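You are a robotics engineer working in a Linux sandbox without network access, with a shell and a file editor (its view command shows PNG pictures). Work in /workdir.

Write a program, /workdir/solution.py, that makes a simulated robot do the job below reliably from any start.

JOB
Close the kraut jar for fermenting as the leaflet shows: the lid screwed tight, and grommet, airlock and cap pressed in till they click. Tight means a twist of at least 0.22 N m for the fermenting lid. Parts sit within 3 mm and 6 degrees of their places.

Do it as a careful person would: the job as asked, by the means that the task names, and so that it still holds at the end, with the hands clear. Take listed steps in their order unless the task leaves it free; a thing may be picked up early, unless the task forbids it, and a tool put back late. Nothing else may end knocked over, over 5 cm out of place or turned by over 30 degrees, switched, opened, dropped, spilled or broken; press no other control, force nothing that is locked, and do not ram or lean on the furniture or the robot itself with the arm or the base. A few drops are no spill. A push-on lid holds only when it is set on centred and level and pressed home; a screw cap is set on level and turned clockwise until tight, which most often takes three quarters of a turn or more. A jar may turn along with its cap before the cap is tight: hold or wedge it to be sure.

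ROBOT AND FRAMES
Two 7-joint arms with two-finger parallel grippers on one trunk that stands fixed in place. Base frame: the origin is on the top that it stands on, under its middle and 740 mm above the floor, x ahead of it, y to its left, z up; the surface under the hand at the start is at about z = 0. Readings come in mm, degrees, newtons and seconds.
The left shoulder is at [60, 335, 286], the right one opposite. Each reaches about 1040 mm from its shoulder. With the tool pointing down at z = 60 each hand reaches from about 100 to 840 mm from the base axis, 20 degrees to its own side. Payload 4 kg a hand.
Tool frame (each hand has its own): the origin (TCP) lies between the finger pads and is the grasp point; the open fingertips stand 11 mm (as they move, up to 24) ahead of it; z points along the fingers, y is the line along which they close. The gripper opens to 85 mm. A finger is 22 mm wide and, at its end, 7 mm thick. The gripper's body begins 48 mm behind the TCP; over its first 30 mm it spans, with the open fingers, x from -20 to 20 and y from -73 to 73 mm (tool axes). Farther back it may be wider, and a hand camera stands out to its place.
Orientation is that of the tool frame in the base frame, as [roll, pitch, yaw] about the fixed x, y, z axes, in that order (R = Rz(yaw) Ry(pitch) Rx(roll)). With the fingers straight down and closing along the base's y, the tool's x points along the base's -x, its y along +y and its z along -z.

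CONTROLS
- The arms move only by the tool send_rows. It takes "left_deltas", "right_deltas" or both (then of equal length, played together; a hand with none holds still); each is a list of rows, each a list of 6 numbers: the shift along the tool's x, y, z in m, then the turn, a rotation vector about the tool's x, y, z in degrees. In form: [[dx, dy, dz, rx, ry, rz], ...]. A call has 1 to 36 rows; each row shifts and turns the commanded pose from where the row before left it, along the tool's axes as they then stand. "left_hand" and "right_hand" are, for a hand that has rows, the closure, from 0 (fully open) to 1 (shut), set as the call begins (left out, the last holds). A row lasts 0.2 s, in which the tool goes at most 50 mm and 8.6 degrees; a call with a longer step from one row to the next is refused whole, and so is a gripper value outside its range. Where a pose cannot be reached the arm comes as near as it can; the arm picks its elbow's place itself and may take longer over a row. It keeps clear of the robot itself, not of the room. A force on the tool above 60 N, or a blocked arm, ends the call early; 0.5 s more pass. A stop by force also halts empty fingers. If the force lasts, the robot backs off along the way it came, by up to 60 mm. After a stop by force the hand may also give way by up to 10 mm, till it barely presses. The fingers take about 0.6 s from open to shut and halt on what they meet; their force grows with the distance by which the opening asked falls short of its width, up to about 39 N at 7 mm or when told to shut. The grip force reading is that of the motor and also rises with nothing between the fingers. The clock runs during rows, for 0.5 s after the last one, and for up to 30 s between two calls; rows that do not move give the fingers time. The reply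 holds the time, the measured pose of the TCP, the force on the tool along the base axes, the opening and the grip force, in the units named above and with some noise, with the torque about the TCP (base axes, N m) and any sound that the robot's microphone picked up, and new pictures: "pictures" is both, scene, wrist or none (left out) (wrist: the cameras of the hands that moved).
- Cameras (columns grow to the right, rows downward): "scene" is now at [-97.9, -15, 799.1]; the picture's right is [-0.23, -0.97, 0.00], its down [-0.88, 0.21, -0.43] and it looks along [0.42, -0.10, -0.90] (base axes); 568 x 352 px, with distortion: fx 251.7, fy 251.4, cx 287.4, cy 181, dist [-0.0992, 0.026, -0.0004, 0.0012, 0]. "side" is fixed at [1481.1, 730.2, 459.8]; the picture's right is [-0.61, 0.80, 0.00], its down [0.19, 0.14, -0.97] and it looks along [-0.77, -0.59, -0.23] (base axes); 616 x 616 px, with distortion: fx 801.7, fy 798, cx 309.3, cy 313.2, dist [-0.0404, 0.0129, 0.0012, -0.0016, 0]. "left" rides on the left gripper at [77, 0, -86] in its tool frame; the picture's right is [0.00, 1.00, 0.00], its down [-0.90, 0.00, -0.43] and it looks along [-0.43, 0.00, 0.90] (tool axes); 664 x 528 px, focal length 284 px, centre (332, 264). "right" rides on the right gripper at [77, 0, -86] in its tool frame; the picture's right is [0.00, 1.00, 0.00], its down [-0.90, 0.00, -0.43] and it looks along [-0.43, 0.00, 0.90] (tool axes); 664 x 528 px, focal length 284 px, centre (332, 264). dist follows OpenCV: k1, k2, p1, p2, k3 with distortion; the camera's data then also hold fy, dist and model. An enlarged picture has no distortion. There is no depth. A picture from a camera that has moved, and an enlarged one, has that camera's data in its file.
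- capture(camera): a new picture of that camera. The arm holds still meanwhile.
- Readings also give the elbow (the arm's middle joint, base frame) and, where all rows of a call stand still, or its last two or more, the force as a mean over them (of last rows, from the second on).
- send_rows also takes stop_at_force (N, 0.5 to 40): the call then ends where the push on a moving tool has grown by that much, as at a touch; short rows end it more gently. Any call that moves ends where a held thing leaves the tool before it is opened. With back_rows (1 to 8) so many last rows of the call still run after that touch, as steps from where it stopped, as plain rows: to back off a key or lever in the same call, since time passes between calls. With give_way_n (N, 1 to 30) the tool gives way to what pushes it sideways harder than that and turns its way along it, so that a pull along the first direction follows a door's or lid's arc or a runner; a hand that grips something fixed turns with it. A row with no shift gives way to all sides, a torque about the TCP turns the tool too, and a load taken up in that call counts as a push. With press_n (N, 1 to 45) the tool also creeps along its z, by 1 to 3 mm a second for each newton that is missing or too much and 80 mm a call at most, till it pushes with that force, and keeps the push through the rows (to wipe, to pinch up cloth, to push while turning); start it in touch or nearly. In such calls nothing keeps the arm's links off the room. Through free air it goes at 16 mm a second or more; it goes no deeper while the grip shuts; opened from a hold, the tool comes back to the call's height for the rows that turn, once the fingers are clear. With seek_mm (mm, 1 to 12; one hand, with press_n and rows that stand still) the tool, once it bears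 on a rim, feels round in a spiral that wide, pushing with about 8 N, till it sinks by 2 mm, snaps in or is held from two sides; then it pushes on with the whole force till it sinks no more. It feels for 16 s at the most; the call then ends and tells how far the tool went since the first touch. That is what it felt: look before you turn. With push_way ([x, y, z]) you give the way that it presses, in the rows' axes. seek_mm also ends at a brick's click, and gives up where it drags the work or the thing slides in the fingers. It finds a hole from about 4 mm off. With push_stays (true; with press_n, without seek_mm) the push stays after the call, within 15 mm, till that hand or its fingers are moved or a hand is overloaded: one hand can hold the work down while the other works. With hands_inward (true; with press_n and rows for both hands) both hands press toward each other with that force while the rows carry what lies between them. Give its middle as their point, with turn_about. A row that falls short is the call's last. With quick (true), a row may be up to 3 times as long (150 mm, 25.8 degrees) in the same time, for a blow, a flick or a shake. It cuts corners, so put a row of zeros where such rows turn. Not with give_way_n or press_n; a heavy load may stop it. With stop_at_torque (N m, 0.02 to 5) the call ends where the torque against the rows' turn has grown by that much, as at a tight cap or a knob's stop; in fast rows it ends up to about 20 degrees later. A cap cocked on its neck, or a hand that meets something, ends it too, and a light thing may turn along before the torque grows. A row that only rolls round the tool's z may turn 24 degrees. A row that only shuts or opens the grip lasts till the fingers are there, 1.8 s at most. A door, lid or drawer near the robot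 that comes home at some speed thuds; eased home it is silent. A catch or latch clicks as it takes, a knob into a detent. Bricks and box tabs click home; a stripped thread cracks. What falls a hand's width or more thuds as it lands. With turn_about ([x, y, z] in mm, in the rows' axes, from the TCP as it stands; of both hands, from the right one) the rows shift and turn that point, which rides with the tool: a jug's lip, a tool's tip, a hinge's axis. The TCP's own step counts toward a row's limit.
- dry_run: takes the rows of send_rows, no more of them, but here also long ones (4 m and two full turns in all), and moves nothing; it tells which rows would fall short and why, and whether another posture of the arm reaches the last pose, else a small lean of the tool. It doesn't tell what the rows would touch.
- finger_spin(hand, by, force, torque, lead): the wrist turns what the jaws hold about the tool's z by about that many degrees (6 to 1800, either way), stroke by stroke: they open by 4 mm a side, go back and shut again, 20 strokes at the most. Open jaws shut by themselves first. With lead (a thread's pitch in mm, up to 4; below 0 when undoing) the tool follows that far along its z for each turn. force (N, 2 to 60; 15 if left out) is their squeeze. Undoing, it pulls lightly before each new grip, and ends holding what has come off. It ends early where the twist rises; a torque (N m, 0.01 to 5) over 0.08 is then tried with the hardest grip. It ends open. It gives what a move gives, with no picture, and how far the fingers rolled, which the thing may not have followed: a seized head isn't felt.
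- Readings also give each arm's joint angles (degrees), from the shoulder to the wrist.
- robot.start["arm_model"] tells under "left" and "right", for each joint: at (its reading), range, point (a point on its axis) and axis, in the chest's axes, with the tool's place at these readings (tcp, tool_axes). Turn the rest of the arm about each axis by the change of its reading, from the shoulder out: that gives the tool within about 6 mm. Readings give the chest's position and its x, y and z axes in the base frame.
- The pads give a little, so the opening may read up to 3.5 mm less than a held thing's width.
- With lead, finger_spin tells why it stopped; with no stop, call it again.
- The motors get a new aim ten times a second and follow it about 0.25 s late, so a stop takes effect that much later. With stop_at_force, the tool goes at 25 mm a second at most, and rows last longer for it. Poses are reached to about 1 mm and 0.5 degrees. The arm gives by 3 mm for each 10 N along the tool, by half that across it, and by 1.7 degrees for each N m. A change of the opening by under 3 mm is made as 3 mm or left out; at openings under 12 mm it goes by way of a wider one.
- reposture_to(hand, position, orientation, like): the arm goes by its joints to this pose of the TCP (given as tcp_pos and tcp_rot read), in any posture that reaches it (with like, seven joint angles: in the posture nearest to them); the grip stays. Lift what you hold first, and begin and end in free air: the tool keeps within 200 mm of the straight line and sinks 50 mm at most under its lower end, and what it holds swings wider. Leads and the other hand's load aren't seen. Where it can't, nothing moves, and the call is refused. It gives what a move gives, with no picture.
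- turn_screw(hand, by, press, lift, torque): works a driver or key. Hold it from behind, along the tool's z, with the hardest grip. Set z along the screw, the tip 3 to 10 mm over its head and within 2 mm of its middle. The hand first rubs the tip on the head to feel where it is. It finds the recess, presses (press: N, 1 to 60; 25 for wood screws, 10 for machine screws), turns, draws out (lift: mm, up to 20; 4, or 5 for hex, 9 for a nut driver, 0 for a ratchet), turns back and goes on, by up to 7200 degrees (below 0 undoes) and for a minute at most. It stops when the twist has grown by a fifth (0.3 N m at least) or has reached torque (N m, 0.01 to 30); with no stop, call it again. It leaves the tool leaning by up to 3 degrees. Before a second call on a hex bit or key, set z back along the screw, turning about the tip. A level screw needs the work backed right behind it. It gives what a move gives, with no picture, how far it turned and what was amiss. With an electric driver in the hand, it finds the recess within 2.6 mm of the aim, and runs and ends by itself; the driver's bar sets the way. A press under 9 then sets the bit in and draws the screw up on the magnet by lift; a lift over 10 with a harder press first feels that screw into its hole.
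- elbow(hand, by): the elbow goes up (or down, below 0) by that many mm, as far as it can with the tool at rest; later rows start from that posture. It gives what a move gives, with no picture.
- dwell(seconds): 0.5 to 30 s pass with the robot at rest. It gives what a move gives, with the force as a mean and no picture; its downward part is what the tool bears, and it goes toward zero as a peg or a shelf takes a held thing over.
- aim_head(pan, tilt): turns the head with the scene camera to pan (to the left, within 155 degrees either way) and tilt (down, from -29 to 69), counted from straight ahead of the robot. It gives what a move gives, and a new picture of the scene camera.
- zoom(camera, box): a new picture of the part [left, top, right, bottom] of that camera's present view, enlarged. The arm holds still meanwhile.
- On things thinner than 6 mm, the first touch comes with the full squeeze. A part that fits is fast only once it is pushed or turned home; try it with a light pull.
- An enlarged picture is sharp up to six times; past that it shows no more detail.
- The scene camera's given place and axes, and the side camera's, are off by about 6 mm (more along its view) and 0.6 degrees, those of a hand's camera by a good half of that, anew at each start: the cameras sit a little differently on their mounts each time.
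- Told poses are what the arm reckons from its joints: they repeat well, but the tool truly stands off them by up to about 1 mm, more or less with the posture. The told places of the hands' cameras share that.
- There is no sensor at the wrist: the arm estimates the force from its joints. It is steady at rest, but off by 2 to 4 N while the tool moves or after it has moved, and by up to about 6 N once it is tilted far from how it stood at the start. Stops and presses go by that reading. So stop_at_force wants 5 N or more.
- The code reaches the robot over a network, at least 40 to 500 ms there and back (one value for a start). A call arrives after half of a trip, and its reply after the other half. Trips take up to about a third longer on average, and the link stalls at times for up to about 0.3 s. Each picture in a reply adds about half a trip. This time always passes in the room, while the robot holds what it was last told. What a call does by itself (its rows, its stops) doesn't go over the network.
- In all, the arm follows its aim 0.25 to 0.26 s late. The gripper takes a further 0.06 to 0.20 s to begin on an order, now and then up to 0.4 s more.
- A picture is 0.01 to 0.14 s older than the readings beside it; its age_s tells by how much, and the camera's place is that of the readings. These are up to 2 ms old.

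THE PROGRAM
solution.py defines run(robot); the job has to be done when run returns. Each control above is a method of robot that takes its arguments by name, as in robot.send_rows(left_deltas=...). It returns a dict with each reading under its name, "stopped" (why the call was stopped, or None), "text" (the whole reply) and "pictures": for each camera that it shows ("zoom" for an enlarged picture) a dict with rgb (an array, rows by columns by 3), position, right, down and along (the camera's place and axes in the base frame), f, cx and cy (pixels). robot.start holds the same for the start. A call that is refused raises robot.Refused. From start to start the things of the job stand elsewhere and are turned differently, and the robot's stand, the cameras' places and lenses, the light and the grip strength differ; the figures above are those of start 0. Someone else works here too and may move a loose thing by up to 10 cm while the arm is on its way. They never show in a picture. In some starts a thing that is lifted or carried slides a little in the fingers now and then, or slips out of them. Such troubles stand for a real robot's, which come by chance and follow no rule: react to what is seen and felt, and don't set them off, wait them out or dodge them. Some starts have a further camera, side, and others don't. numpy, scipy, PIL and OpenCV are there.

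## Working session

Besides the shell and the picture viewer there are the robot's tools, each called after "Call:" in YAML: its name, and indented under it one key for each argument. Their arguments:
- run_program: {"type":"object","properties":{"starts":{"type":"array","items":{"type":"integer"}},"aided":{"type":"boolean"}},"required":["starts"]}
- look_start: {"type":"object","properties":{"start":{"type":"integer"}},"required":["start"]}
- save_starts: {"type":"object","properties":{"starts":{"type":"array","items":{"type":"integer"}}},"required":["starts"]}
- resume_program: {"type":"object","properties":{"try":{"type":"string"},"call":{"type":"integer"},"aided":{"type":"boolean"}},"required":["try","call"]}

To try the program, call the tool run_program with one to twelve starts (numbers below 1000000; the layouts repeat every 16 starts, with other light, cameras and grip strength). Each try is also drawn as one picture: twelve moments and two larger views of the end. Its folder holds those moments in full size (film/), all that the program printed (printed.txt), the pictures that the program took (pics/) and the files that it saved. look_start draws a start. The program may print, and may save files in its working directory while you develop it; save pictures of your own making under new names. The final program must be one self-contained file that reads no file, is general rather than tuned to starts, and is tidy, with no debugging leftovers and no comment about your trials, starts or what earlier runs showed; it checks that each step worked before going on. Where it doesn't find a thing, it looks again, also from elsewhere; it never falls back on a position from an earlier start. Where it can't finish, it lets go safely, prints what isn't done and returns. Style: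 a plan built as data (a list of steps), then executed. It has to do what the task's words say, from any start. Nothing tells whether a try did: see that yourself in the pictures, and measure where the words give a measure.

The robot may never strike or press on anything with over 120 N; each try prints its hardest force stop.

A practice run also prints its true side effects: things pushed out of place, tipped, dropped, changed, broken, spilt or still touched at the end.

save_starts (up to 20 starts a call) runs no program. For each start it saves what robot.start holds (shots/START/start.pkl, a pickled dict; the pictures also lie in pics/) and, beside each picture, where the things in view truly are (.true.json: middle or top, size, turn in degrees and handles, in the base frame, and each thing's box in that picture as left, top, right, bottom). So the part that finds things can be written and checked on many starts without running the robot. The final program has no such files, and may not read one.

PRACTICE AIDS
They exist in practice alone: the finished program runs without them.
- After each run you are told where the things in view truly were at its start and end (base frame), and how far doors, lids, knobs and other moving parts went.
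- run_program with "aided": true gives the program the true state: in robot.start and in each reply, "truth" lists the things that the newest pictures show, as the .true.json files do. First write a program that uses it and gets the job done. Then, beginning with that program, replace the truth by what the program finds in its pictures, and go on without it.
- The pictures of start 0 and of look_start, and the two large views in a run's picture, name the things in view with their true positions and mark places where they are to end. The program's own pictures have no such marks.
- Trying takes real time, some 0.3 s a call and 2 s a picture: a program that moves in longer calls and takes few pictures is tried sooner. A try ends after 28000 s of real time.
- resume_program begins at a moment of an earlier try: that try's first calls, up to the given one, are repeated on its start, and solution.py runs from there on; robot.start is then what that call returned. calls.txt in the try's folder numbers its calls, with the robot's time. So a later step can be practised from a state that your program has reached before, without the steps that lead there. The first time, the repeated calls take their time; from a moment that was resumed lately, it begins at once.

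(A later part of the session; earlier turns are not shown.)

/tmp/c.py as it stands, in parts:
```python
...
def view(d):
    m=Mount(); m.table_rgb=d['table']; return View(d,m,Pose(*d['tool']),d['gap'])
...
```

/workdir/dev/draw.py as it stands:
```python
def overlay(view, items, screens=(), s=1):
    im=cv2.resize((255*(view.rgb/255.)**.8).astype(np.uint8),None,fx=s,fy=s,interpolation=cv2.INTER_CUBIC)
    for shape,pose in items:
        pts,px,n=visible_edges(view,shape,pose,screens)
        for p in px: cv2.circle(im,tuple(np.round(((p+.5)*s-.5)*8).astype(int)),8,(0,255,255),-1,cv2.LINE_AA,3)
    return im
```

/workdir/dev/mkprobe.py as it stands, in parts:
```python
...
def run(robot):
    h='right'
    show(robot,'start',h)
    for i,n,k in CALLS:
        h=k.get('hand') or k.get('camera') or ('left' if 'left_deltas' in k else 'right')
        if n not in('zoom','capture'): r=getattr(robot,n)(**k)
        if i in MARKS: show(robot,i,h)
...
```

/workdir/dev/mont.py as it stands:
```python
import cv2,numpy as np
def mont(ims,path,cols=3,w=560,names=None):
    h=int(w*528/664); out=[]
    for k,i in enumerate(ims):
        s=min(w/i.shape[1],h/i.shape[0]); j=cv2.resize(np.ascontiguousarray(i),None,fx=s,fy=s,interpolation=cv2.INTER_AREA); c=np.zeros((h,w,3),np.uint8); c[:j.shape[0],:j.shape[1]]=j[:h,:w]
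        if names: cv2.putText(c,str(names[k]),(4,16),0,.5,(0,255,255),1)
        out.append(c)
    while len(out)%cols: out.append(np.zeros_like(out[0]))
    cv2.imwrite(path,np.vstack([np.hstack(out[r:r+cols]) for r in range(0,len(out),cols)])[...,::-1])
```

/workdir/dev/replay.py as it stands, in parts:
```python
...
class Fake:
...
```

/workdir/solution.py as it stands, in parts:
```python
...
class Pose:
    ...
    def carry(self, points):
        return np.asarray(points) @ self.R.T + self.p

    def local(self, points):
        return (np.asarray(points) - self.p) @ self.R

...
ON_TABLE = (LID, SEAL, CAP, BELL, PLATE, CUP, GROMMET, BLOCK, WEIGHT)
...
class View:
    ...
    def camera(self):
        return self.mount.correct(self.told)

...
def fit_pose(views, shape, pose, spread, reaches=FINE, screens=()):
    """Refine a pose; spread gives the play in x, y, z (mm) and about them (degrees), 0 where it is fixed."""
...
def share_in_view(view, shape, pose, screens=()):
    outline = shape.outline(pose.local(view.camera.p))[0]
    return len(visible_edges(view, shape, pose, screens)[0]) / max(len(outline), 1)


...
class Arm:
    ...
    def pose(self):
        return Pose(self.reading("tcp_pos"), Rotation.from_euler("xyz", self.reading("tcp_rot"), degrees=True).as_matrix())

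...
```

View /tmp/r0.png

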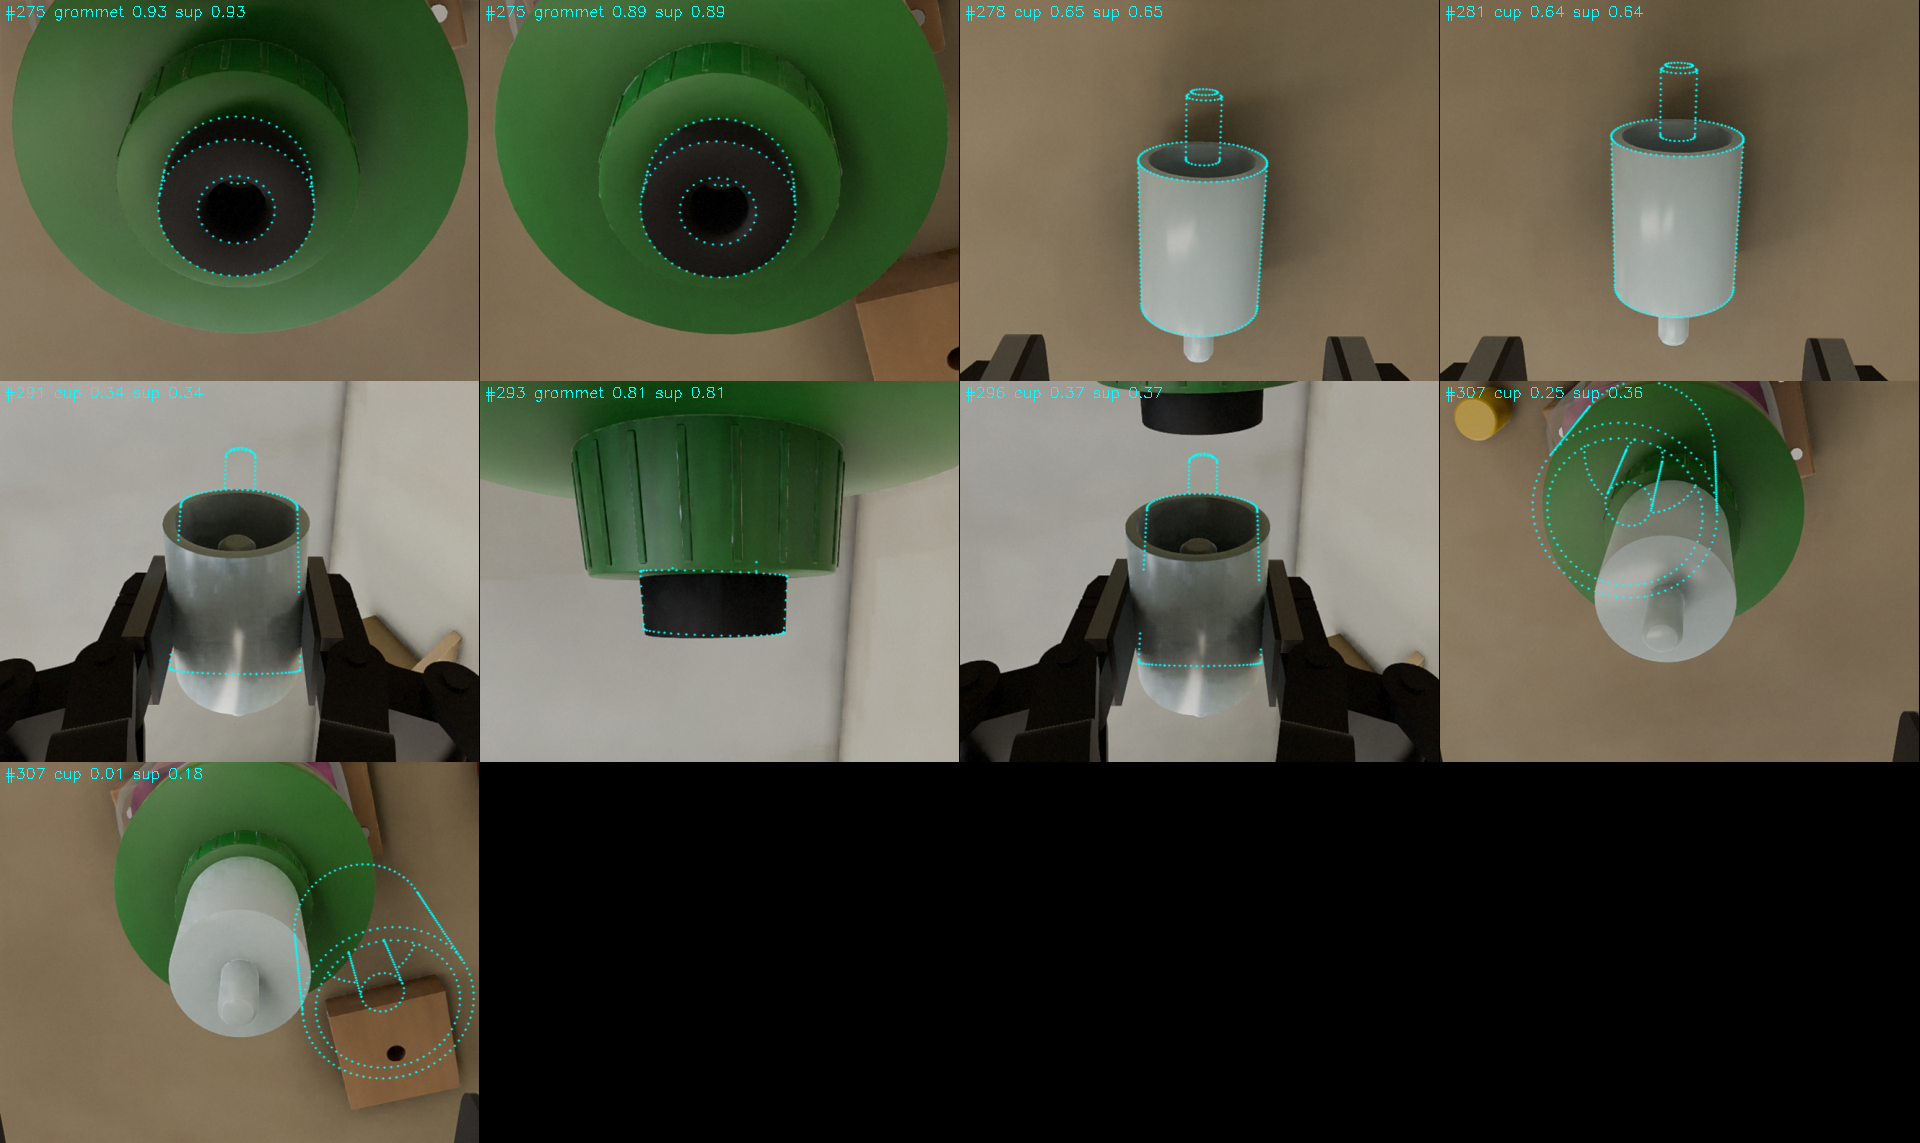

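```bash
cd /workdir; cat dev/mkprobe.py; cat dev/p2_shapes.py | sed -n 1,135p; sed -n '/lid is in place/,$p' runs/037_start104/trace.txt | cut -c1-170
```

```text
"""mkprobe.py RUN a b marks... : solution.py that repeats calls a+1..b (no pictures) and prints the truth after the marked calls"""
import sys,pickle,glob
L=pickle.load(open(glob.glob('/workdir/runs/%s*'%sys.argv[1])[0]+'/rec.pkl','rb'))
a,b=int(sys.argv[2]),int(sys.argv[3]); marks=list(map(int,sys.argv[4:]))
calls=[(i,L[i][0],L[i][1]) for i in range(a+1,b+1) if not isinstance(L[i][2],str)]
open('/workdir/solution.py','w').write('''
CALLS=%r
MARKS=%r
def show(robot,i,h):
    r=robot.capture(camera='scene'); t={x['name'].split()[-1]:x for x in r['truth']}
    r=robot.capture(camera=h); t.update({x['name'].split()[-1]:x for x in r['truth']})
    print(i,*['%%s %%s y%%s t%%s'%%(n,t[n]['centre'],t[n]['yaw'],t[n]['tilt']) for n in('plate','weight','jar','lid') if n in t])
def run(robot):
    h='right'
    show(robot,'start',h)
    for i,n,k in CALLS:
        h=k.get('hand') or k.get('camera') or ('left' if 'left_deltas' in k else 'right')
        if n not in('zoom','capture'): r=getattr(robot,n)(**k)
        if i in MARKS: show(robot,i,h)
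'''%(calls,marks))
# ----------------------------------------------------------------------------- shapes

def ring(radius, z, count=None, centre=(0, 0)):
    """Points and tangents of a level circle."""
    a = np.linspace(0, 2 * np.pi, count or int(np.clip(radius * 4, 24, 110)), endpoint=False)
    points = np.c_[centre[0] + radius * np.cos(a), centre[1] + radius * np.sin(a), np.full(len(a), float(z))]
    return points, np.c_[-np.sin(a), np.cos(a), 0 * a]


def line(a, b, spacing=2.0):
    """Points and tangents of a straight edge."""
    a, b = np.asarray(a, float), np.asarray(b, float)
    count = max(2, int(np.linalg.norm(b - a) / spacing))
    return a + (np.arange(count)[:, None] + 0.5) / count * (b - a), np.tile(unit(b - a), (count, 1))


def loop(corners, spacing=2.0):
    return [line(a, b, spacing) for a, b in zip(corners, np.roll(corners, -1, 0))]


def joined(curves):
    return np.vstack([c[0] for c in curves]), np.vstack([c[1] for c in curves])


class Shape:
    """A solid with its edges, faces and points spread over its skin, in its own frame, standing on z = 0."""

    edges = faces = skin = None
    radius = height = 0.0

    def contours(self, eye):
        return []

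    @property
    def middle(self):
        return vec(0, 0, self.height / 2)

    def hides(self, points, eye):
        """Which points lie behind the solid as seen from the eye."""
        return np.zeros(len(points), bool)

    def outline(self, eye):
        """The edge points, with their tangents, that the eye can see."""
        points, tangents = joined(self.edges + self.contours(eye))
        seen = ~self.hides(points, eye)
        return points[seen], tangents[seen]


class Round(Shape):
    """A turned part. Its profile lists (radius, z) round the section; a third value marks a soft edge."""

    GRID = 5

    def __init__(self, *profile):
        self.profile = np.array([p[:2] for p in profile], float)
        self.radius, self.height = self.profile.max(0)
        self.edges = [ring(p[0], p[1]) for p in profile if p[0] > 0 and len(p) == 2]
        section = np.zeros((int(self.height * self.GRID) + 9, int(self.radius * self.GRID) + 9), np.uint8)
        corners = self.profile * self.GRID + [0, 4]
        cv2.fillPoly(section, [np.round(corners).astype(np.int32)], 1)
        self.section = cv2.erode(section, np.ones((3, 3), np.uint8)) > 0
        rings = np.array([ring(r, z, 28)[0] for r, z in self.profile])
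        onward = np.roll(rings, -1, 0)
        self.faces = np.stack([rings, np.roll(rings, -1, 1), np.roll(onward, -1, 1), onward], 2).reshape(-1, 4, 3)
        spacing = 1.5 + self.radius / 8
        along = np.vstack([side[0] for side in loop(np.c_[self.profile, 0 * self.profile[:, 0]], spacing)])
        self.skin = np.vstack([ring(r, z, 1 + int(5 * r / spacing))[0] for r, z, _ in along if r > 0])

    def resting(self, place, tilt=0.0, yaw=0.0):
        """Its pose on the table, with the middle over a place and the axis tipped over toward yaw."""
        R = turn(np.cross(UP, heading(yaw)) * tilt)
        lowest = (self.profile @ vec(-np.sin(np.radians(tilt)), R[2, 2])).min()
        return Pose(vec(*(place[:2] - (R @ self.middle)[:2]), -lowest), R)

    def hides(self, points, eye):
        way = eye - points
        way /= np.linalg.norm(way, axis=1, keepdims=True)
        probes = points[:, None] + way[:, None] * np.arange(0.9, np.hypot(2 * self.radius, self.height), 1.4)[:, None]
        rows = np.clip(np.round(probes[..., 2] * self.GRID).astype(int) + 4, 0, self.section.shape[0] - 1)
        columns = np.round(np.hypot(probes[..., 0], probes[..., 1]) * self.GRID).astype(int)
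        return self.section[rows, np.minimum(columns, self.section.shape[1] - 1)].any(1)

    def contours(self, eye):
        curves = []
        for (r, z), (r_next, z_next) in zip(self.profile, np.roll(self.profile, -1, 0)):
            if r == r_next and z_next - z > 4 and 0 < r < np.hypot(*eye[:2]):
                spread = np.degrees(np.arccos(r / np.hypot(*eye[:2])))
                for side in (-spread, spread):
                    foot = r * heading(bearing(eye) + side)
                    curves.append(line(foot + UP * z, foot + UP * z_next, 1.5))
        return curves


class Prism(Shape):
    """A convex plan drawn up to a height, with further edges on or above it."""

    def __init__(self, plan, height, extra=(), foot=True):
        low, high = np.c_[plan, np.zeros(len(plan))], np.c_[plan, np.full(len(plan), float(height))]
        self.radius, self.height = np.linalg.norm(plan, axis=1).max(), height
        self.edges = loop(high) + (loop(low) if foot else []) + list(extra)
        self.faces = [high] + list(np.stack([low, np.roll(low, -1, 0), np.roll(high, -1, 0), high], 1))
        self.skin = np.vstack([np.vstack([side[0] for side in loop(high * [k, k, 1], 8.0)]) for k in (0.3, 0.6, 0.9)])
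        self.normals = np.cross(np.roll(low, -1, 0) - low, UP)[:, :2]
        self.normals /= np.linalg.norm(self.normals, axis=1, keepdims=True)
        self.offsets = (self.normals * plan).sum(1)

    def resting(self, place, tilt=0.0, yaw=0.0):
        return Pose(vec(*place[:2], 0), turn(UP * yaw))

    def hides(self, points, eye):
        normals = np.vstack([np.c_[self.normals, 0 * self.offsets], UP, -UP])
        outside = points @ normals.T - (np.r_[self.offsets, self.height, 0] - 0.3)
        rate = (eye - points) @ normals.T + 1e-9
        leave = np.where(rate > 0, -outside / rate, 1).min(1)
        return np.where(rate < 0, -outside / rate, 0).max(1) < leave


class Board(Shape):
    """A leaning sheet: its lower edge lies along x, and it leans back toward y."""

    def __init__(self, width, depth, height):
        self.radius, self.depth, self.height = width / 2, depth, height
        self.faces = [vec(self.radius, depth, height) * [[-1, 0, 0], [1, 0, 0], [1, 1, 1], [-1, 1, 1]]]
        self.edges = loop(self.faces[0], 8.0)


def square(half, corner=0.0):
    """The plan of a square, its corners rounded by that radius."""
    if not corner:
        return half * np.array([[1.0, 1], [-1, 1], [-1, -1], [1, -1]])
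    return np.array([((half - corner) * 2 ** 0.5 * heading(quarter + 45) + corner * heading(quarter + a))[:2]
                     for quarter in range(0, 360, 90) for a in np.linspace(0, 90, 6)])
the lid is in place
  #181 t431 plan grommet right cost 1 lean 0 open 46 [ 65.  26.  -0. 111.   0.  42.  -5.]
  #185 t437 measure right grommet 0.88 [226.7  29.7   0. ] tilt 0.0 change [-0.7 -0.9  0. ]
  #188 t444 grip grommet 17.6 45.4 [226.7  29.4  36.6] [ 0.2 -0.1 36.6]
  #192 t449 in hand grommet 0.80 slid [-0.5  0.4  0.8] tipped [0.4 0.1 0. ] gap 17.6
  #194 t450 measure right lid 0.97 [388.3 -61.7 121.4] tilt 0.1 change [ 0.9 -0.3 -0.2]
  #197 t454 in hand grommet 0.88 slid [ 0.4 -0.5 -0.8] tipped [-0.2  0.3  0. ] gap 27.2
     #199 send_rows [387.5, -61.2, 192.3] F [-1.5, -0.2, 0.0] gap 27.6   stopped in row 7 (right hand): the force on the tool changed by as much as was asked; the 
     #200 send_rows press 9 [387.9, -61.2, 187.2] F [-4.2, 0.0, 7.2] gap 27.6   
  #208 t470 inspect grommet 0.86 [388.1 -61.7 150.7] tilt 0.8 from jar [ 0.5 -0.8]
     #213 send_rows press 9 [388.2, -61.6, 194.7] F [0.1, -0.5, 10.2] gap 0.0   
     #214 send_rows press 13 [387.8, -61.5, 193.6] F [-0.1, -0.6, 13.1] gap 0.0 snap  
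     #215 send_rows press 7.8 [387.8, -61.6, 193.6] F [1.1, 0.0, 9.0] gap 0.0   
     #216 send_rows press 6 [388.0, -61.6, 193.7] F [0.3, 0.6, 5.3] gap 0.0   
  #222 t496 inspect grommet 0.89 [387.7 -61.2 149.6] tilt 0.5 from jar [ 0.1 -0.2]
the grommet is in place
  #222 t496 plan cup left cost 2 lean 0 open 56 [ 27.  25.  -0. 116.  -0.  39.   6.]
  #226 t507 measure left cup 0.84 [427.8 132.8  19. ] tilt 90.0 change [-2.4  0.2  0. ]
  #229 t514 grip cup 38.4 50.3 [389.  159.   31.1] [46.9  0.1 12. ]
  #235 t523 in hand cup 0.68 slid [1.  0.8 0.1] tipped [-0.  -0.4 -0.1] gap 38.4
  #237 t525 measure left grommet 0.90 [383.6 -59.2 149.9] tilt 0.0 change [-3.7  0.2  0.3]
  #240 t527 in hand cup 0.55 slid [0.1 0.2 0. ] tipped [0.  0.1 0.1] gap 38.4
     #242 send_rows [371.6, -61.9, 218.3] F [-1.0, -0.4, 1.5] gap 38.4   stopped in row 6 (left hand): the force on the tool changed by as much as was asked; the c
     #243 send_rows press 9 [371.5, -61.9, 218.2] F [-2.2, -0.1, 8.9] gap 38.4   
     #244 send_rows press 9 [371.7, -61.9, 218.2] F [-1.9, -0.3, 8.9] gap 38.4   
     #245 send_rows press 9 [371.8, -61.9, 218.2] F [-1.6, -0.3, 8.8] gap 38.4   
     #246 send_rows press 9 [376.6, -62.1, 199.5] F [-0.8, 0.2, 1.8] gap 38.4   stopped in row 5 (left hand): it sank and bears again, or is held from two sides; the comm
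  #256 t561 inspect cup 0.89 [387.7 -59.6 151.1] tilt 0.4 from jar [ 0.5 -0.4]
     #261 send_rows press 9 [387.5, -60.1, 244.8] F [-0.1, 1.0, 9.4] gap 25.2   
     #262 send_rows press 13 [387.5, -60.1, 244.8] F [-0.4, 1.2, 12.6] gap 25.2   
     #263 send_rows press 17 [387.5, -59.8, 244.7] F [-1.0, 1.0, 18.8] gap 25.6   
     #264 send_rows press 21 [387.1, -59.9, 244.6] F [-0.1, 1.3, 21.8] gap 25.6   
     #265 send_rows press 25 [387.2, -59.5, 244.5] F [-0.2, 1.3, 25.9] gap 26.0   
     #266 send_rows press 29 [387.1, -59.7, 244.5] F [-0.6, 2.4, 31.1] gap 23.9   
     #267 send_rows press 33 [386.6, -59.2, 244.2] F [-0.6, 1.9, 34.3] gap 23.9   
     #268 send_rows press 37 [387.0, -59.5, 243.6] F [0.1, 0.0, 38.3] gap 23.9 snap  
     #269 send_rows press 22.2 [387.3, -59.5, 243.7] F [0.8, 0.3, 23.3] gap 23.2   
     #270 send_rows press 6 [387.7, -59.5, 244.0] F [0.8, 0.7, 5.9] gap 22.4   
     #271 send_rows [387.7, -59.7, 284.7] F [-0.3, 0.6, 1.1] gap 25.2   stopped in row 2 (left hand): the held thing left the tool; the commanded pose is now the 
  #277 t598 inspect cup 0.89 [387.6 -59.6 150. ] tilt 0.3 from jar [ 0.4 -0.5]
the cup is in place
  #277 t598 plan bell right cost 18 lean 15 open 40 [ 14.  38.  -0.  89. -15.  62. -51.]
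  #281 t609 measure right bell 0.97 [ 482.3 -127.8    0. ] tilt 0.0 change [0.6 1.7 0. ]
  #284 t616 grip bell 21.6 50.1 [ 484.1 -129.8   46.6] [ 9.5 -0.  45.7]
  #288 t621 in hand bell 0.94 slid [-0.5  0.9  1. ] tipped [-0.3 -0.   0.2] gap 21.6
  #290 t622 measure right cup 0.97 [387.6 -62.5 150.3] tilt 0.3 change [-0.4 -1.   0.3]
  #293 t625 in hand bell 0.95 slid [ 0.  -0.2  0.1] tipped [ 0.2  0.7 -0.1] gap 21.6
  #302 t640 inspect bell 0.83 [388.8 -62.9 185. ] tilt 0.5 from jar [ 1.2 -2. ]
the bell is in place
  #302 t640 plan cap left cost 24 lean 15 open 64 [ 67.  32.   0. 107. -15.  51. -42.]
  #306 t649 measure left cap 0.93 [123.9 -39.1   0. ] tilt 0.0 change [-0.3 -2.6  0. ]
  #309 t656 grip cap 46.8 50.2 [126.4 -39.3  26.4] [ 4.5 -0.  26.1]
  #313 t662 in hand cap 0.93 slid [-0.3 -0.8  1.5] tipped [-0.4  0.2 -0.1] gap 46.8
  #315 t664 measure left cup 0.91 [387.3 -59.7 150.2] tilt 0.2 change [ 0.1  0.9 -0. ]
  #318 t666 in hand cap 0.91 slid [ 0.4 -0.  -0.4] tipped [ 0. -0. -0.] gap 46.8
     #320 send_rows [390.0, -60.0, 237.7] F [0.0, 1.0, 2.5] gap 46.8   stopped in row 10 (left hand): the force on the tool changed by as much as was asked; the 
  #327 t681 inspect cap 0.88 [387.3 -59.3 210.2] tilt 0.6 from jar [ 0.2 -0.2]
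     #332 send_rows press 9 [386.9, -59.4, 247.7] F [0.4, 0.5, 9.7] gap 0.0   
     #333 send_rows press 13 [386.9, -59.2, 247.5] F [0.1, -0.2, 14.5] gap 0.0   
     #334 send_rows press 17 [386.8, -59.0, 246.5] F [-0.8, 0.4, 15.8] gap 0.0 snap  
     #335 send_rows press 10.2 [386.8, -59.1, 246.6] F [-0.1, 0.8, 11.1] gap 0.0   
     #336 send_rows press 6 [387.0, -59.1, 246.7] F [-1.1, 0.0, 6.7] gap 0.0   
  #342 t708 inspect cap 0.87 [387.1 -59.5 209.4] tilt 0.3 from jar [-0.1 -0.4]
the cap is in place
the jar is closed
```

```bash
cd /workdir; sed -n '/lid is in place/,$p' runs/037_start115/trace.txt | cut -c1-170
```

```text
the lid is in place
  #195 t439 plan grommet left cost 18 lean 15 open 46 [79. 40.  0. 86. 14. 63. 49.]
  #201 t450 measure left grommet 0.70 [ 237.7 -115.1    0. ] tilt 0.0 change [ 1.4 -3.5  0. ]
  #204 t457 grip grommet 17.8 42.2 [ 235.5 -117.6   38.3] [ 6.7  0.1 37.9]
  #208 t462 in hand grommet 0.81 slid [0.1 3.  0.7] tipped [-3.9  3.1  0.6] gap 17.0
  #210 t464 measure left lid 0.90 [331.  -36.  120.2] tilt 0.3 change [-0.9  1.3 -0.9]
  #213 t466 in hand grommet 0.87 slid [-0.2 -1.4 -0.2] tipped [ 3.  -2.5 -1. ] gap 26.3
  #216 t468 in hand grommet 0.93 slid [-0.1 -0.3 -0.2] tipped [ 0.6  0.2 -0.1] gap 28.5
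     #218 send_rows [332.0, -41.1, 194.6] F [-0.5, 1.6, 0.4] gap 28.5   stopped in row 8 (left hand): the force on the tool changed by as much as was asked; the c
     #219 send_rows press 9 [332.0, -41.1, 189.1] F [1.8, 1.1, 8.1] gap 28.5   
  #226 t484 inspect grommet 0.87 [332.6 -36.6 149.8] tilt 1.8 from jar [0.4 0. ]
     #231 send_rows press 9 [332.9, -37.5, 194.8] F [0.2, 0.2, 9.6] gap 0.0   
     #232 send_rows press 13 [332.9, -37.3, 194.8] F [-0.1, -0.4, 12.9] gap 0.0   
     #233 send_rows press 17 [333.0, -37.3, 194.7] F [-0.6, 0.2, 16.6] gap 0.0   
     #234 send_rows press 21 [332.9, -37.1, 194.6] F [0.7, -0.6, 21.3] gap 0.0   
     #235 send_rows press 25 [333.0, -37.0, 193.8] F [-0.1, 0.7, 24.1] gap 0.0 snap  
     #236 send_rows press 15.0 [333.1, -37.0, 193.8] F [-0.5, 0.6, 14.6] gap 0.0   
     #237 send_rows press 6 [333.1, -37.1, 193.9] F [0.6, 0.4, 6.0] gap 0.0   
  #243 t513 inspect grommet 0.90 [332.5 -36.5 148.6] tilt 1.2 from jar [0.3 0.1]
the grommet is in place
  #243 t513 plan cup right cost 5 lean 0 open 56 [  6.  31.   0. 104.   0.  45.  24.]
  #247 t523 measure right cup 0.80 [ 461.7 -308.6   19. ] tilt 90.0 change [5.1 2.4 0. ]
  #250 t530 grip cup 38.9 42.9 [ 503.1 -286.3   30.4] [-47.    0.   11.2]
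  #258 t545 in hand cup 0.87 slid [ 1.9 -3.3 -0.4] tipped [-0.   0.2  3.7] gap 38.9
  #260 t546 measure right grommet 0.69 [329.3 -36.6 148.6] tilt 1.3 change [-4.6 -0.4  0. ]
  #263 t548 in hand cup 0.87 slid [ 0.4 -0.1 -0.3] tipped [-0.  -0.2 -0.1] gap 38.9
     #265 send_rows [334.4, -46.6, 215.8] F [2.2, -2.2, 1.5] gap 38.5   stopped in row 6 (right hand): the force on the tool changed by as much as was asked; the 
     #266 send_rows press 9 [334.4, -46.9, 215.3] F [3.7, -4.7, 8.0] gap 38.5   
     #267 send_rows press 9 [334.4, -47.3, 214.8] F [4.0, -4.7, 8.1] gap 38.5   
     #268 send_rows press 9 [334.6, -47.4, 214.3] F [4.1, -4.7, 8.2] gap 38.5   
     #269 send_rows press 9 [336.4, -48.2, 198.6] F [2.1, -1.6, 4.5] gap 38.5   stopped in row 5 (right hand): it sank and bears again, or is held from two sides; the com
  #280 t581 inspect cup 0.88 [333.6 -37.2 151.4] tilt 0.3 from jar [ 0.1 -1. ]
cup: it sits 4.3 mm off the middle, 0 degrees askew and 1.5 mm high
  #280 t581 plan cup right cost 1 lean 0 open 56 [47. 14. -0. 93. -0. 73. 13.]
  #283 t587 measure right cup 0.89 [333.5 -37.  151.5] tilt 0.7 change [-0.1  0.2  0.1]
  #286 t594 grip cup 37.7 42.5 [333.2 -38.  210.1] [ 0.7 -0.2 58.6]
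  #289 t596 in hand cup 0.91 slid [-0.2  0.3 -0.1] tipped [-0.2  0.   0. ] gap 37.7
  #291 t598 measure right grommet 0.95 [336.7 -39.4 148.5] tilt 1.1 change [ 7.3 -2.8 -0.1]
  #294 t600 in hand cup 0.89 slid [ 0.  -0.1 -0.4] tipped [-0.  -0.1 -0. ] gap 37.7
     #296 send_rows [336.7, -39.8, 228.5] F [0.5, 0.9, 2.3] gap 37.7   stopped in row 6 (right hand): the force on the tool changed by as much as was asked; the 
     #297 send_rows press 9 [336.9, -39.5, 228.4] F [-0.2, 0.0, 8.0] gap 37.7   
     #298 send_rows press 9 [337.1, -39.4, 228.4] F [-0.2, 0.1, 7.7] gap 37.7   
     #299 send_rows press 9 [336.9, -39.5, 228.4] F [0.8, 1.0, 8.7] gap 37.7   
     #300 send_rows press 9 [332.7, -36.8, 210.0] F [0.1, 1.2, 1.8] gap 37.7   stopped in row 5 (right hand): it sank and bears again, or is held from two sides; the com
  #308 t627 inspect cup 0.90 [333.6 -36.4 151.3] tilt 0.3 from jar [ 0.1 -0.1]
cup: it sits 4.4 mm off the middle, 0 degrees askew and 1.4 mm high
  #308 t627 plan cup right cost 1 lean 0 open 56 [47. 14. -0. 93. -0. 73. -2.]
  #311 t633 measure right cup 0.89 [333.6 -36.1 151.5] tilt 0.7 change [-0.   0.3  0.1]
  #314 t640 grip cup 38.5 42.2 [333.1 -36.7 209.6] [ 0.4  0.1 58.1]
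  #317 t642 in hand cup 0.89 slid [-0.6 -0.1  0.2] tipped [ 0.2 -0.   0. ] gap 38.5
  #319 t644 measure right grommet 0.93 [336.1 -39.3 148.9] tilt 1.0 change [-0.6  0.1  0.3]
  #322 t646 in hand cup 0.89 slid [ 0.3 -0.1 -0.4] tipped [-0.1  0.   0. ] gap 38.5
     #324 send_rows [336.1, -38.7, 228.4] F [0.7, 0.4, 0.7] gap 38.5   stopped in row 6 (right hand): the force on the tool changed by as much as was asked; the 
     #325 send_rows press 9 [336.3, -38.7, 228.4] F [-0.3, 0.5, 8.1] gap 38.5   
     #326 send_rows press 9 [336.4, -38.7, 228.4] F [-0.4, 0.2, 8.1] gap 38.5   
     #327 send_rows press 9 [336.4, -38.6, 228.4] F [-0.5, 0.3, 8.0] gap 38.5   
     #328 send_rows press 9 [333.6, -36.6, 209.6] F [-0.1, 0.8, 2.2] gap 38.5   stopped in row 5 (right hand): it sank and bears again, or is held from two sides; the com
  #336 t671 inspect cup 0.78 [334.1 -36.4 151.5] tilt 0.3 from jar [ 0.6 -0.1]
     #341 send_rows press 9 [334.2, -36.2, 244.8] F [0.4, 0.4, 9.6] gap 24.8   
     #342 send_rows press 13 [333.9, -36.0, 244.7] F [1.0, 0.0, 13.4] gap 24.8   
     #343 send_rows press 17 [333.9, -36.4, 244.6] F [1.0, 0.7, 16.8] gap 24.8   
     #344 send_rows press 21 [333.8, -36.3, 243.6] F [0.8, 0.8, 20.7] gap 25.2 snap  
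     #345 send_rows press 12.6 [333.7, -36.1, 243.7] F [1.8, 0.9, 11.5] gap 24.8   
     #346 send_rows press 6 [333.9, -36.1, 243.8] F [1.2, 1.4, 5.9] gap 24.8   
  #352 t700 inspect cup 0.90 [333.8 -36.8 150.6] tilt 0.4 from jar [ 0.2 -0.5]
the cup is in place
  #352 t700 plan bell left cost 19 lean 15 open 40 [ 82.  40.   0.  84.  16.  47. -62.]
  #360 t720 measure left bell 0.80 [ 238.  -254.4    0. ] tilt 0.0 change [ 9.5 -6.5  0. ]
  #360 t720 plan bell right cost 26 lean 15 open 40 [ 20.  17.   0. 129.  -2.  49.  -4.]
  #366 t741 measure right bell 0.75 [ 239.7 -255.     0. ] tilt 0.0 change [ 0.3 -0.9  0. ]
  #369 t747 grip bell 21.5 43.0 [ 241.9 -254.2   47.1] [ 9.8  0.  46.1]
  #374 t754 in hand bell 0.98 slid [-1.9  0.6  2.2] tipped [-0.5 -0.3  0.2] gap 21.5
  #376 t756 measure right cup 0.94 [334.8 -41.6 150.7] tilt 0.8 change [ 1.  -4.8  0.1]
  #379 t758 in hand bell 0.97 slid [ 0.4  0.2 -0.6] tipped [ 0.   0.2 -0.1] gap 21.5
     #381 send_rows [339.0, -40.4, 267.1] F [1.5, 1.2, 1.1] gap 21.5   stopped in row 7 (right hand): the force on the tool changed by as much as was asked; the 
bell: it stands on a rim
  #384 t763 in hand bell 0.94 slid [-0.1  0.4  0.4] tipped [-0.2 -0.  -0. ] gap 21.5
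  #386 t764 measure right cup 0.90 [334.4 -41.3 149.8] tilt 0.5 change [-0.4  0.3 -0.9]
  #389 t767 in hand bell 0.97 slid [ 0.1 -0.4 -0.3] tipped [0.1 0.1 0.1] gap 21.5
     #391 send_rows [337.9, -38.9, 257.9] F [0.4, 1.2, -0.7] gap 21.5   stopped in row 12 (right hand): the force on the tool changed by as much as was asked; the
bell: it stands on a rim
  #393 t772 in hand bell 0.94 slid [ 0.1 -0.2  0.3] tipped [ 0.  -0.3  0.1] gap 21.5
  #396 t776 in hand bell 0.93 slid [-0.  -0.2 -0.7] tipped [ 0.1 -0.6  0. ] gap 21.5
  #401 t785 set down
  #401 t785 plan bell right cost 1 lean 0 open 40 [ 73.  25.   0. 111.  -0.  44.   2.]
  #404 t789 measure right bell 0.80 [176.4  51.6   0. ] tilt 0.0 change [1.4 1.6 0. ]
  #407 t795 grip bell 21.5 43.1 [176.4  51.5  44.5] [-0.1  0.1 44.5]
  #411 t800 in hand bell 0.92 slid [-1.1  0.   0.5] tipped [ 0.3 -1.2  0. ] gap 21.5
  #413 t802 measure right cup 0.91 [335.6 -39.5 150. ] tilt 0.3 change [1.3 1.8 0.2]
  #416 t804 in hand bell 0.90 slid [ 0.6 -0.  -0.3] tipped [-0.   0.6  0. ] gap 21.5
  #425 t819 inspect bell 0.78 [335.1 -38.5 184.9] tilt 0.5 from jar [ 1.6 -2.2]
the bell is in place
  #425 t819 plan cap right cost 6 lean 0 open 64 [15. 55. -0. 54.  0. 70. 30.]
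  #428 t827 measure right cap 0.83 [ 687.4 -162.7    0. ] tilt 0.0 change [5.1 3.3 0. ]
  #428 t827 plan cap right cost 4 lean 0 open 64 [15. 56. -0. 52.  0. 71. 45.]
  #431 t829 measure right cap 0.86 [ 687.5 -162.7    0. ] tilt 0.0 change [0.1 0.  0. ]
  #434 t836 grip cap 45.5 42.9 [ 687.6 -162.6   24.3] [-0.1 -0.  24.3]
  #438 t841 in hand cap 0.91 slid [-0.5  0.3  1.3] tipped [-1.3 -0.6 -0. ] gap 45.5
  #440 t842 measure right cup 0.87 [336.1 -38.9 150.1] tilt 0.4 change [0.4 0.6 0.1]
  #443 t845 in hand cap 0.91 slid [-0.1 -0.  -0.1] tipped [ 0.6  0.8 -0. ] gap 45.5
     #445 send_rows [336.4, -38.0, 244.1] F [1.6, 1.2, 0.7] gap 45.5   stopped in row 7 (right hand): the force on the tool changed by as much as was asked; the 
     #446 send_rows press 9 [336.9, -37.8, 244.1] F [1.1, 1.6, 8.1] gap 45.5   
     #447 send_rows press 9 [336.8, -37.8, 244.1] F [2.2, 1.6, 7.7] gap 45.5   
     #448 send_rows press 9 [336.8, -37.5, 244.0] F [0.4, 1.4, 9.7] gap 45.5   
cap: it stands on a rim
  #451 t855 in hand cap 0.90 slid [ 0.  -0.5  0.1] tipped [ 0.5 -0.6  0.1] gap 45.5
  #453 t856 measure right cup 0.87 [335.9 -39.1 150.4] tilt 0.6 change [-0.2 -0.2  0.2]
  #456 t859 in hand cap 0.91 slid [-0.4  0.2 -0.3] tipped [ 0.1 -0.  -0. ] gap 45.5
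     #458 send_rows [336.9, -38.2, 244.4] F [1.1, 1.3, 1.1] gap 45.5   stopped in row 7 (right hand): the force on the tool changed by as much as was asked; the 
     #459 send_rows press 9 [337.0, -38.0, 244.3] F [0.1, 0.2, 8.6] gap 45.5   
     #460 send_rows press 9 [337.1, -37.9, 244.3] F [0.4, 0.4, 8.6] gap 45.5   
     #461 send_rows press 9 [337.2, -37.8, 244.3] F [0.5, 0.6, 8.5] gap 45.5   
cap: it stands on a rim
  #463 t868 in hand cap 0.91 slid [ 0.1 -0.1  0.4] tipped [-0.3  0.3  0.1] gap 45.5
  #465 t870 in hand cap 0.90 slid [ 0.   0.3 -0.2] tipped [-0.2 -0.4 -0.1] gap 45.5
  #470 t878 set down
  #470 t878 plan cap left cost 13 lean 0 open 64 [ 40.  17.   0. 133.  -0.  31.   5.]
  #475 t888 measure left cap 0.88 [274.2 152.    0. ] tilt 0.0 change [0.5 2.3 0. ]
  #478 t895 grip cap 46.6 43.3 [274.4 152.   24. ] [-0. -0. 24.]
  #483 t902 in hand cap 0.89 slid [-0.2  0.9  1.6] tipped [-0.7  0.2 -0. ] gap 46.6
  #485 t903 measure left cup 0.90 [331.8 -36.5 149.6] tilt 0.2 change [-2.8  2.9 -0.8]
  #488 t905 in hand cap 0.88 slid [-0.   0.   0.1] tipped [ 0.1 -0.4 -0. ] gap 46.6
  #497 t919 inspect cap 0.87 [332.  -36.4 209.6] tilt 0.3 from jar [-0.2  0.2]
     #502 send_rows press 9 [332.2, -36.5, 248.0] F [0.4, -0.2, 8.9] gap 0.0   
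     #503 send_rows press 13 [332.3, -36.6, 247.8] F [-0.2, 0.8, 14.2] gap 0.0   
     #504 send_rows press 17 [331.9, -36.3, 247.7] F [-0.3, -1.1, 18.2] gap 0.0   
     #505 send_rows press 21 [332.1, -36.1, 247.5] F [-0.7, -0.3, 21.7] gap 0.0   
     #506 send_rows press 25 [332.4, -35.9, 246.6] F [0.3, 1.3, 25.8] gap 0.0 snap  
     #507 send_rows press 15.0 [332.5, -36.1, 246.7] F [1.1, 1.1, 15.3] gap 0.0   
     #508 send_rows press 6 [332.6, -36.2, 246.9] F [0.2, 0.0, 7.7] gap 0.0   
  #514 t950 inspect cap 0.87 [332.3 -36.3 208.9] tilt 0.7 from jar [0.1 0.2]
the cap is in place
the jar is closed
```

```bash
cd /workdir; cp solution.py /tmp/sol_dev037.py; python3 dev/mkprobe.py 037_start104 143 338 165 173 174 176 202 214 217 245 246 248 260 268 272 297 323 334 338; head -5 runs/037_start104/calls.txt; sed -n '143,146p' runs/037_start104/calls.txt | cut -c1-150; cat > /tmp/cal.py <<'E'
import sys,re
src=open('/workdir/dev/replay.py').read().split('F=Fake()')[0]
exec(src)
_cal=calibrate
def calibrate(mount, groups):
    marks = []
    for index, (shape, group) in enumerate(groups):
        for s in group:
            if s.view.mount is mount and share_in_view(s.view, shape, s.pose) > 0.9:
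                middle = fit_pose([s.view], shape, s.pose, (3, 3, 5, 0, 0, 0), (1.5, 1, 0.6, 0.4)).carry(shape.middle)
                seen = s.view.camera.local(middle)
                marks.append((index, s.view, s.pose.carry(shape.middle), seen[:2] / seen[2], s.score, shape))
    OUT.append([(i,v.told.p,v.told.R,m,r,sc,[t.name for t in ON_TABLE if t.shape is sh][0]) for i,v,m,r,sc,sh in marks])
    return _cal(mount,groups)
OUT=[]
F=Fake()
try: run(F)
except End: pass
pickle.dump(OUT,open('/tmp/marks_%s.pkl'%sys.argv[1],'wb'))
E
python3 /tmp/cal.py 037_start115 44 | cut -c1-200
```

```text
1 4.3 s reposture_to
2 8.7 s reposture_to
3 11.1 s reposture_to
4 11.2 s capture
5 19.3 s reposture_to
143 322.4 s zoom
144 323.9 s send_rows
145 326.6 s reposture_to
146 329.2 s reposture_to
  #43 t121 stock jar [332.9 -36.4  42.5] 42
  #43 t121 stock leaflet [363.3 273.  132.5] -46
  #43 t121 stock lid [195.3 249.1  19. ] 0
  #43 t121 stock seal [419.2 113.1   5.8] 0
  #43 t121 stock cap [ 681.6 -166.1    6.5] 0
  #43 t121 stock bell [ 229.1 -247.8   16. ] 0
  #43 t121 stock plate [225.1  76.4  20. ] 0
  #43 t121 stock cup [ 486.2 -293.7   19. ] 30
  #43 t121 stock grommet [ 237.  -111.4   10. ] 0
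  #43 t121 stock block [ 479.4 -116.6   12. ] 44
  #43 t121 stock weight [ 127.6 -145.3   13. ] 0
  #43 t121 offsets [('right', array([0.7, 0.2, 0. ]), array([ 4.1, -2. , -0.7, -0. , -1.4,  2.4])), ('left', array([-0.7, -0.2,  0. ]), array([ -1.7,  -2.6, -11.5,  -0.1,  -0.2,   0.6]))]
  #43 t121 plan plate right cost 3 lean 0 open 30 [ 68.  30.  -0. 103.  -0.  47.   7.]
calls 45 robot t 153.0 cpu 49 heard []
```

Call:
resume_program:
  try: "037_start104"
  call: 143
  aided: true

```text
start 104: the program ran to its end; ended at 690 s after 195 calls; force stops 0; side effects: none; picture: runs/038_start104/film.png
truly, at the start (base frame, mm): stemmed press plate middle [463.0, 46.0, 20.0], turned -153.0 degrees; stoneware weight middle [512.0, -49.0, 13.0], turned 139.0 degrees; lip seal middle [656.0, 103.0, 6.0], turned -82.0 degrees; airlock bell middle [483.0, -127.0, 16.0], turned -52.0 degrees; fermenting lid middle [738.0, -147.0, 19.0], turned 36.0 degrees; rubber grommet middle [227.0, 30.0, 10.0], turned -104.0 degrees; airlock cup middle [400.0, 151.0, 19.0], turned -99.0 degrees; airlock cap middle [125.0, -40.0, 7.0], turned 16.0 degrees; fermenting jar leaflet middle [630.0, -360.0, 133.0], turned 179.0 degrees; square kraut jar middle [388.0, -60.0, 68.0], turned 180.0 degrees; airlock block middle [228.0, -110.0, 12.0], turned 180.0 degrees
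truly, at the end (base frame, mm): stemmed press plate middle [388.0, -61.0, 105.0], turned 147.0 degrees; stoneware weight middle [389.0, -62.0, 102.0], turned 149.0 degrees; lip seal middle [387.0, -61.0, 132.0], turned -110.0 degrees; airlock bell middle [388.0, -62.0, 201.0], turned -28.0 degrees; fermenting lid middle [388.0, -60.0, 141.0], turned -121.0 degrees; rubber grommet middle [388.0, -60.0, 160.0], turned -135.0 degrees; airlock cup middle [388.0, -60.0, 185.0], turned -170.0 degrees; airlock cap middle [388.0, -60.0, 218.0], turned 43.0 degrees; square kraut jar middle [388.0, -60.0, 68.0], turned -180.0 degrees; airlock block middle [228.0, -110.0, 12.0], turned 180.0 degrees; fermenting jar leaflet middle [630.0, -360.0, 133.0], turned 179.0 degrees
t0 lid [388.0, -60.0, 147.0] y66.0 t0
173 plate [388.0, -62.0, 105.0] y148.0 t0 weight [388.0, -62.0, 102.0] y149.0 t0 jar [388.0, -60.0, 68.0] y-180.0 t0 lid [388.0, -60.0, 147.0] y66.0 t0
174 plate [387.0, -61.0, 105.0] y147.0 t0 weight [388.0, -62.0, 102.0] y149.0 t0 jar [387.0, -60.0, 68.0] y-180.0 t0 lid [387.0, -60.0, 141.0] y-121.0 t0
176 plate [387.0, -61.0, 105.0] y147.0 t0 weight [388.0, -62.0, 102.0] y149.0 t0 jar [387.0, -60.0, 68.0] y-180.0 t0 lid [387.0, -60.0, 141.0] y-121.0 t0
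202 plate [387.0, -61.0, 105.0] y147.0 t0 weight [388.0, -62.0, 102.0] y149.0 t0 jar [387.0, -60.0, 68.0] y-180.0 t0 lid [387.0, -60.0, 141.0] y-121.0 t0
214 plate [387.0, -61.0, 105.0] y147.0 t0 weight [388.0, -62.0, 102.0] y149.0 t0 jar [387.0, -60.0, 68.0] y-180.0 t0 lid [387.0, -60.0, 141.0] y-121.0 t0
217 plate [387.0, -61.0, 105.0] y147.0 t0 weight [388.0, -62.0, 102.0] y149.0 t0 jar [387.0, -60.0, 68.0] y-180.0 t0 lid [387.0, -60.0, 141.0] y-121.0 t0
245 plate [387.0, -61.0, 105.0] y147.0 t0 weight [388.0, -62.0, 102.0] y149.0 t0 jar [387.0, -60.0, 68.0] y-180.0 t0 lid [387.0, -60.0, 141.0] y-121.0 t0
246 plate [388.0, -61.0, 105.0] y148.0 t0 weight [389.0, -62.0, 102.0] y149.0 t0 jar [388.0, -60.0, 68.0] y-180.0 t0 lid [388.0, -60.0, 141.0] y-121.0 t0
248 plate [388.0, -61.0, 105.0] y148.0 t0 weight [389.0, -62.0, 102.0] y149.0 t0 jar [388.0, -60.0, 68.0] y-180.0 t0 lid [388.0, -60.0, 141.0] y-121.0 t0
260 plate [388.0, -61.0, 105.0] y148.0 t0 weight [389.0, -62.0, 102.0] y149.0 t0 jar [388.0, -60.0, 68.0] y-180.0 t0 lid [388.0, -60.0, 141.0] y-121.0 t0
268 plate [388.0, -61.0, 105.0] y147.0 t0 weight [389.0, -62.0, 102.0] y149.0 t0 jar [388.0, -60.0, 68.0] y-180.0 t0 lid [388.0, -60.0, 141.0] y-121.0 t0
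272 plate [388.0, -61.0, 105.0] y147.0 t0 weight [389.0, -62.0, 102.0] y149.0 t0 jar [388.0, -60.0, 68.0] y-180.0 t0 lid [388.0, -60.0, 141.0] y-121.0 t0
297 plate [388.0, -61.0, 105.0] y147.0 t0 weight [389.0, -62.0, 102.0] y149.0 t0 jar [388.0, -60.0, 68.0] y-180.0 t0 lid [388.0, -60.0, 141.0] y-121.0 t0
323 plate [388.0, -61.0, 105.0] y147.0 t0 weight [389.0, -62.0, 102.0] y149.0 t0 jar [388.0, -60.0, 68.0] y-180.0 t0 lid [388.0, -60.0, 141.0] y-121.0 t0
334 plate [388.0, -61.0, 105.0] y147.0 t0 weight [389.0, -62.0, 102.0] y149.0 t0 jar [388.0, -60.0, 68.0] y-180.0 t0 lid [388.0, -60.0, 141.0] y-121.0 t0
338 plate [388.0, -61.0, 105.0] y147.0 t0 weight [389.0, -62.0, 102.0] y149.0 t0 jar [388.0, -60.0, 68.0] y-180.0 t0 lid [388.0, -60.0, 141.0] y-121.0 t0
```

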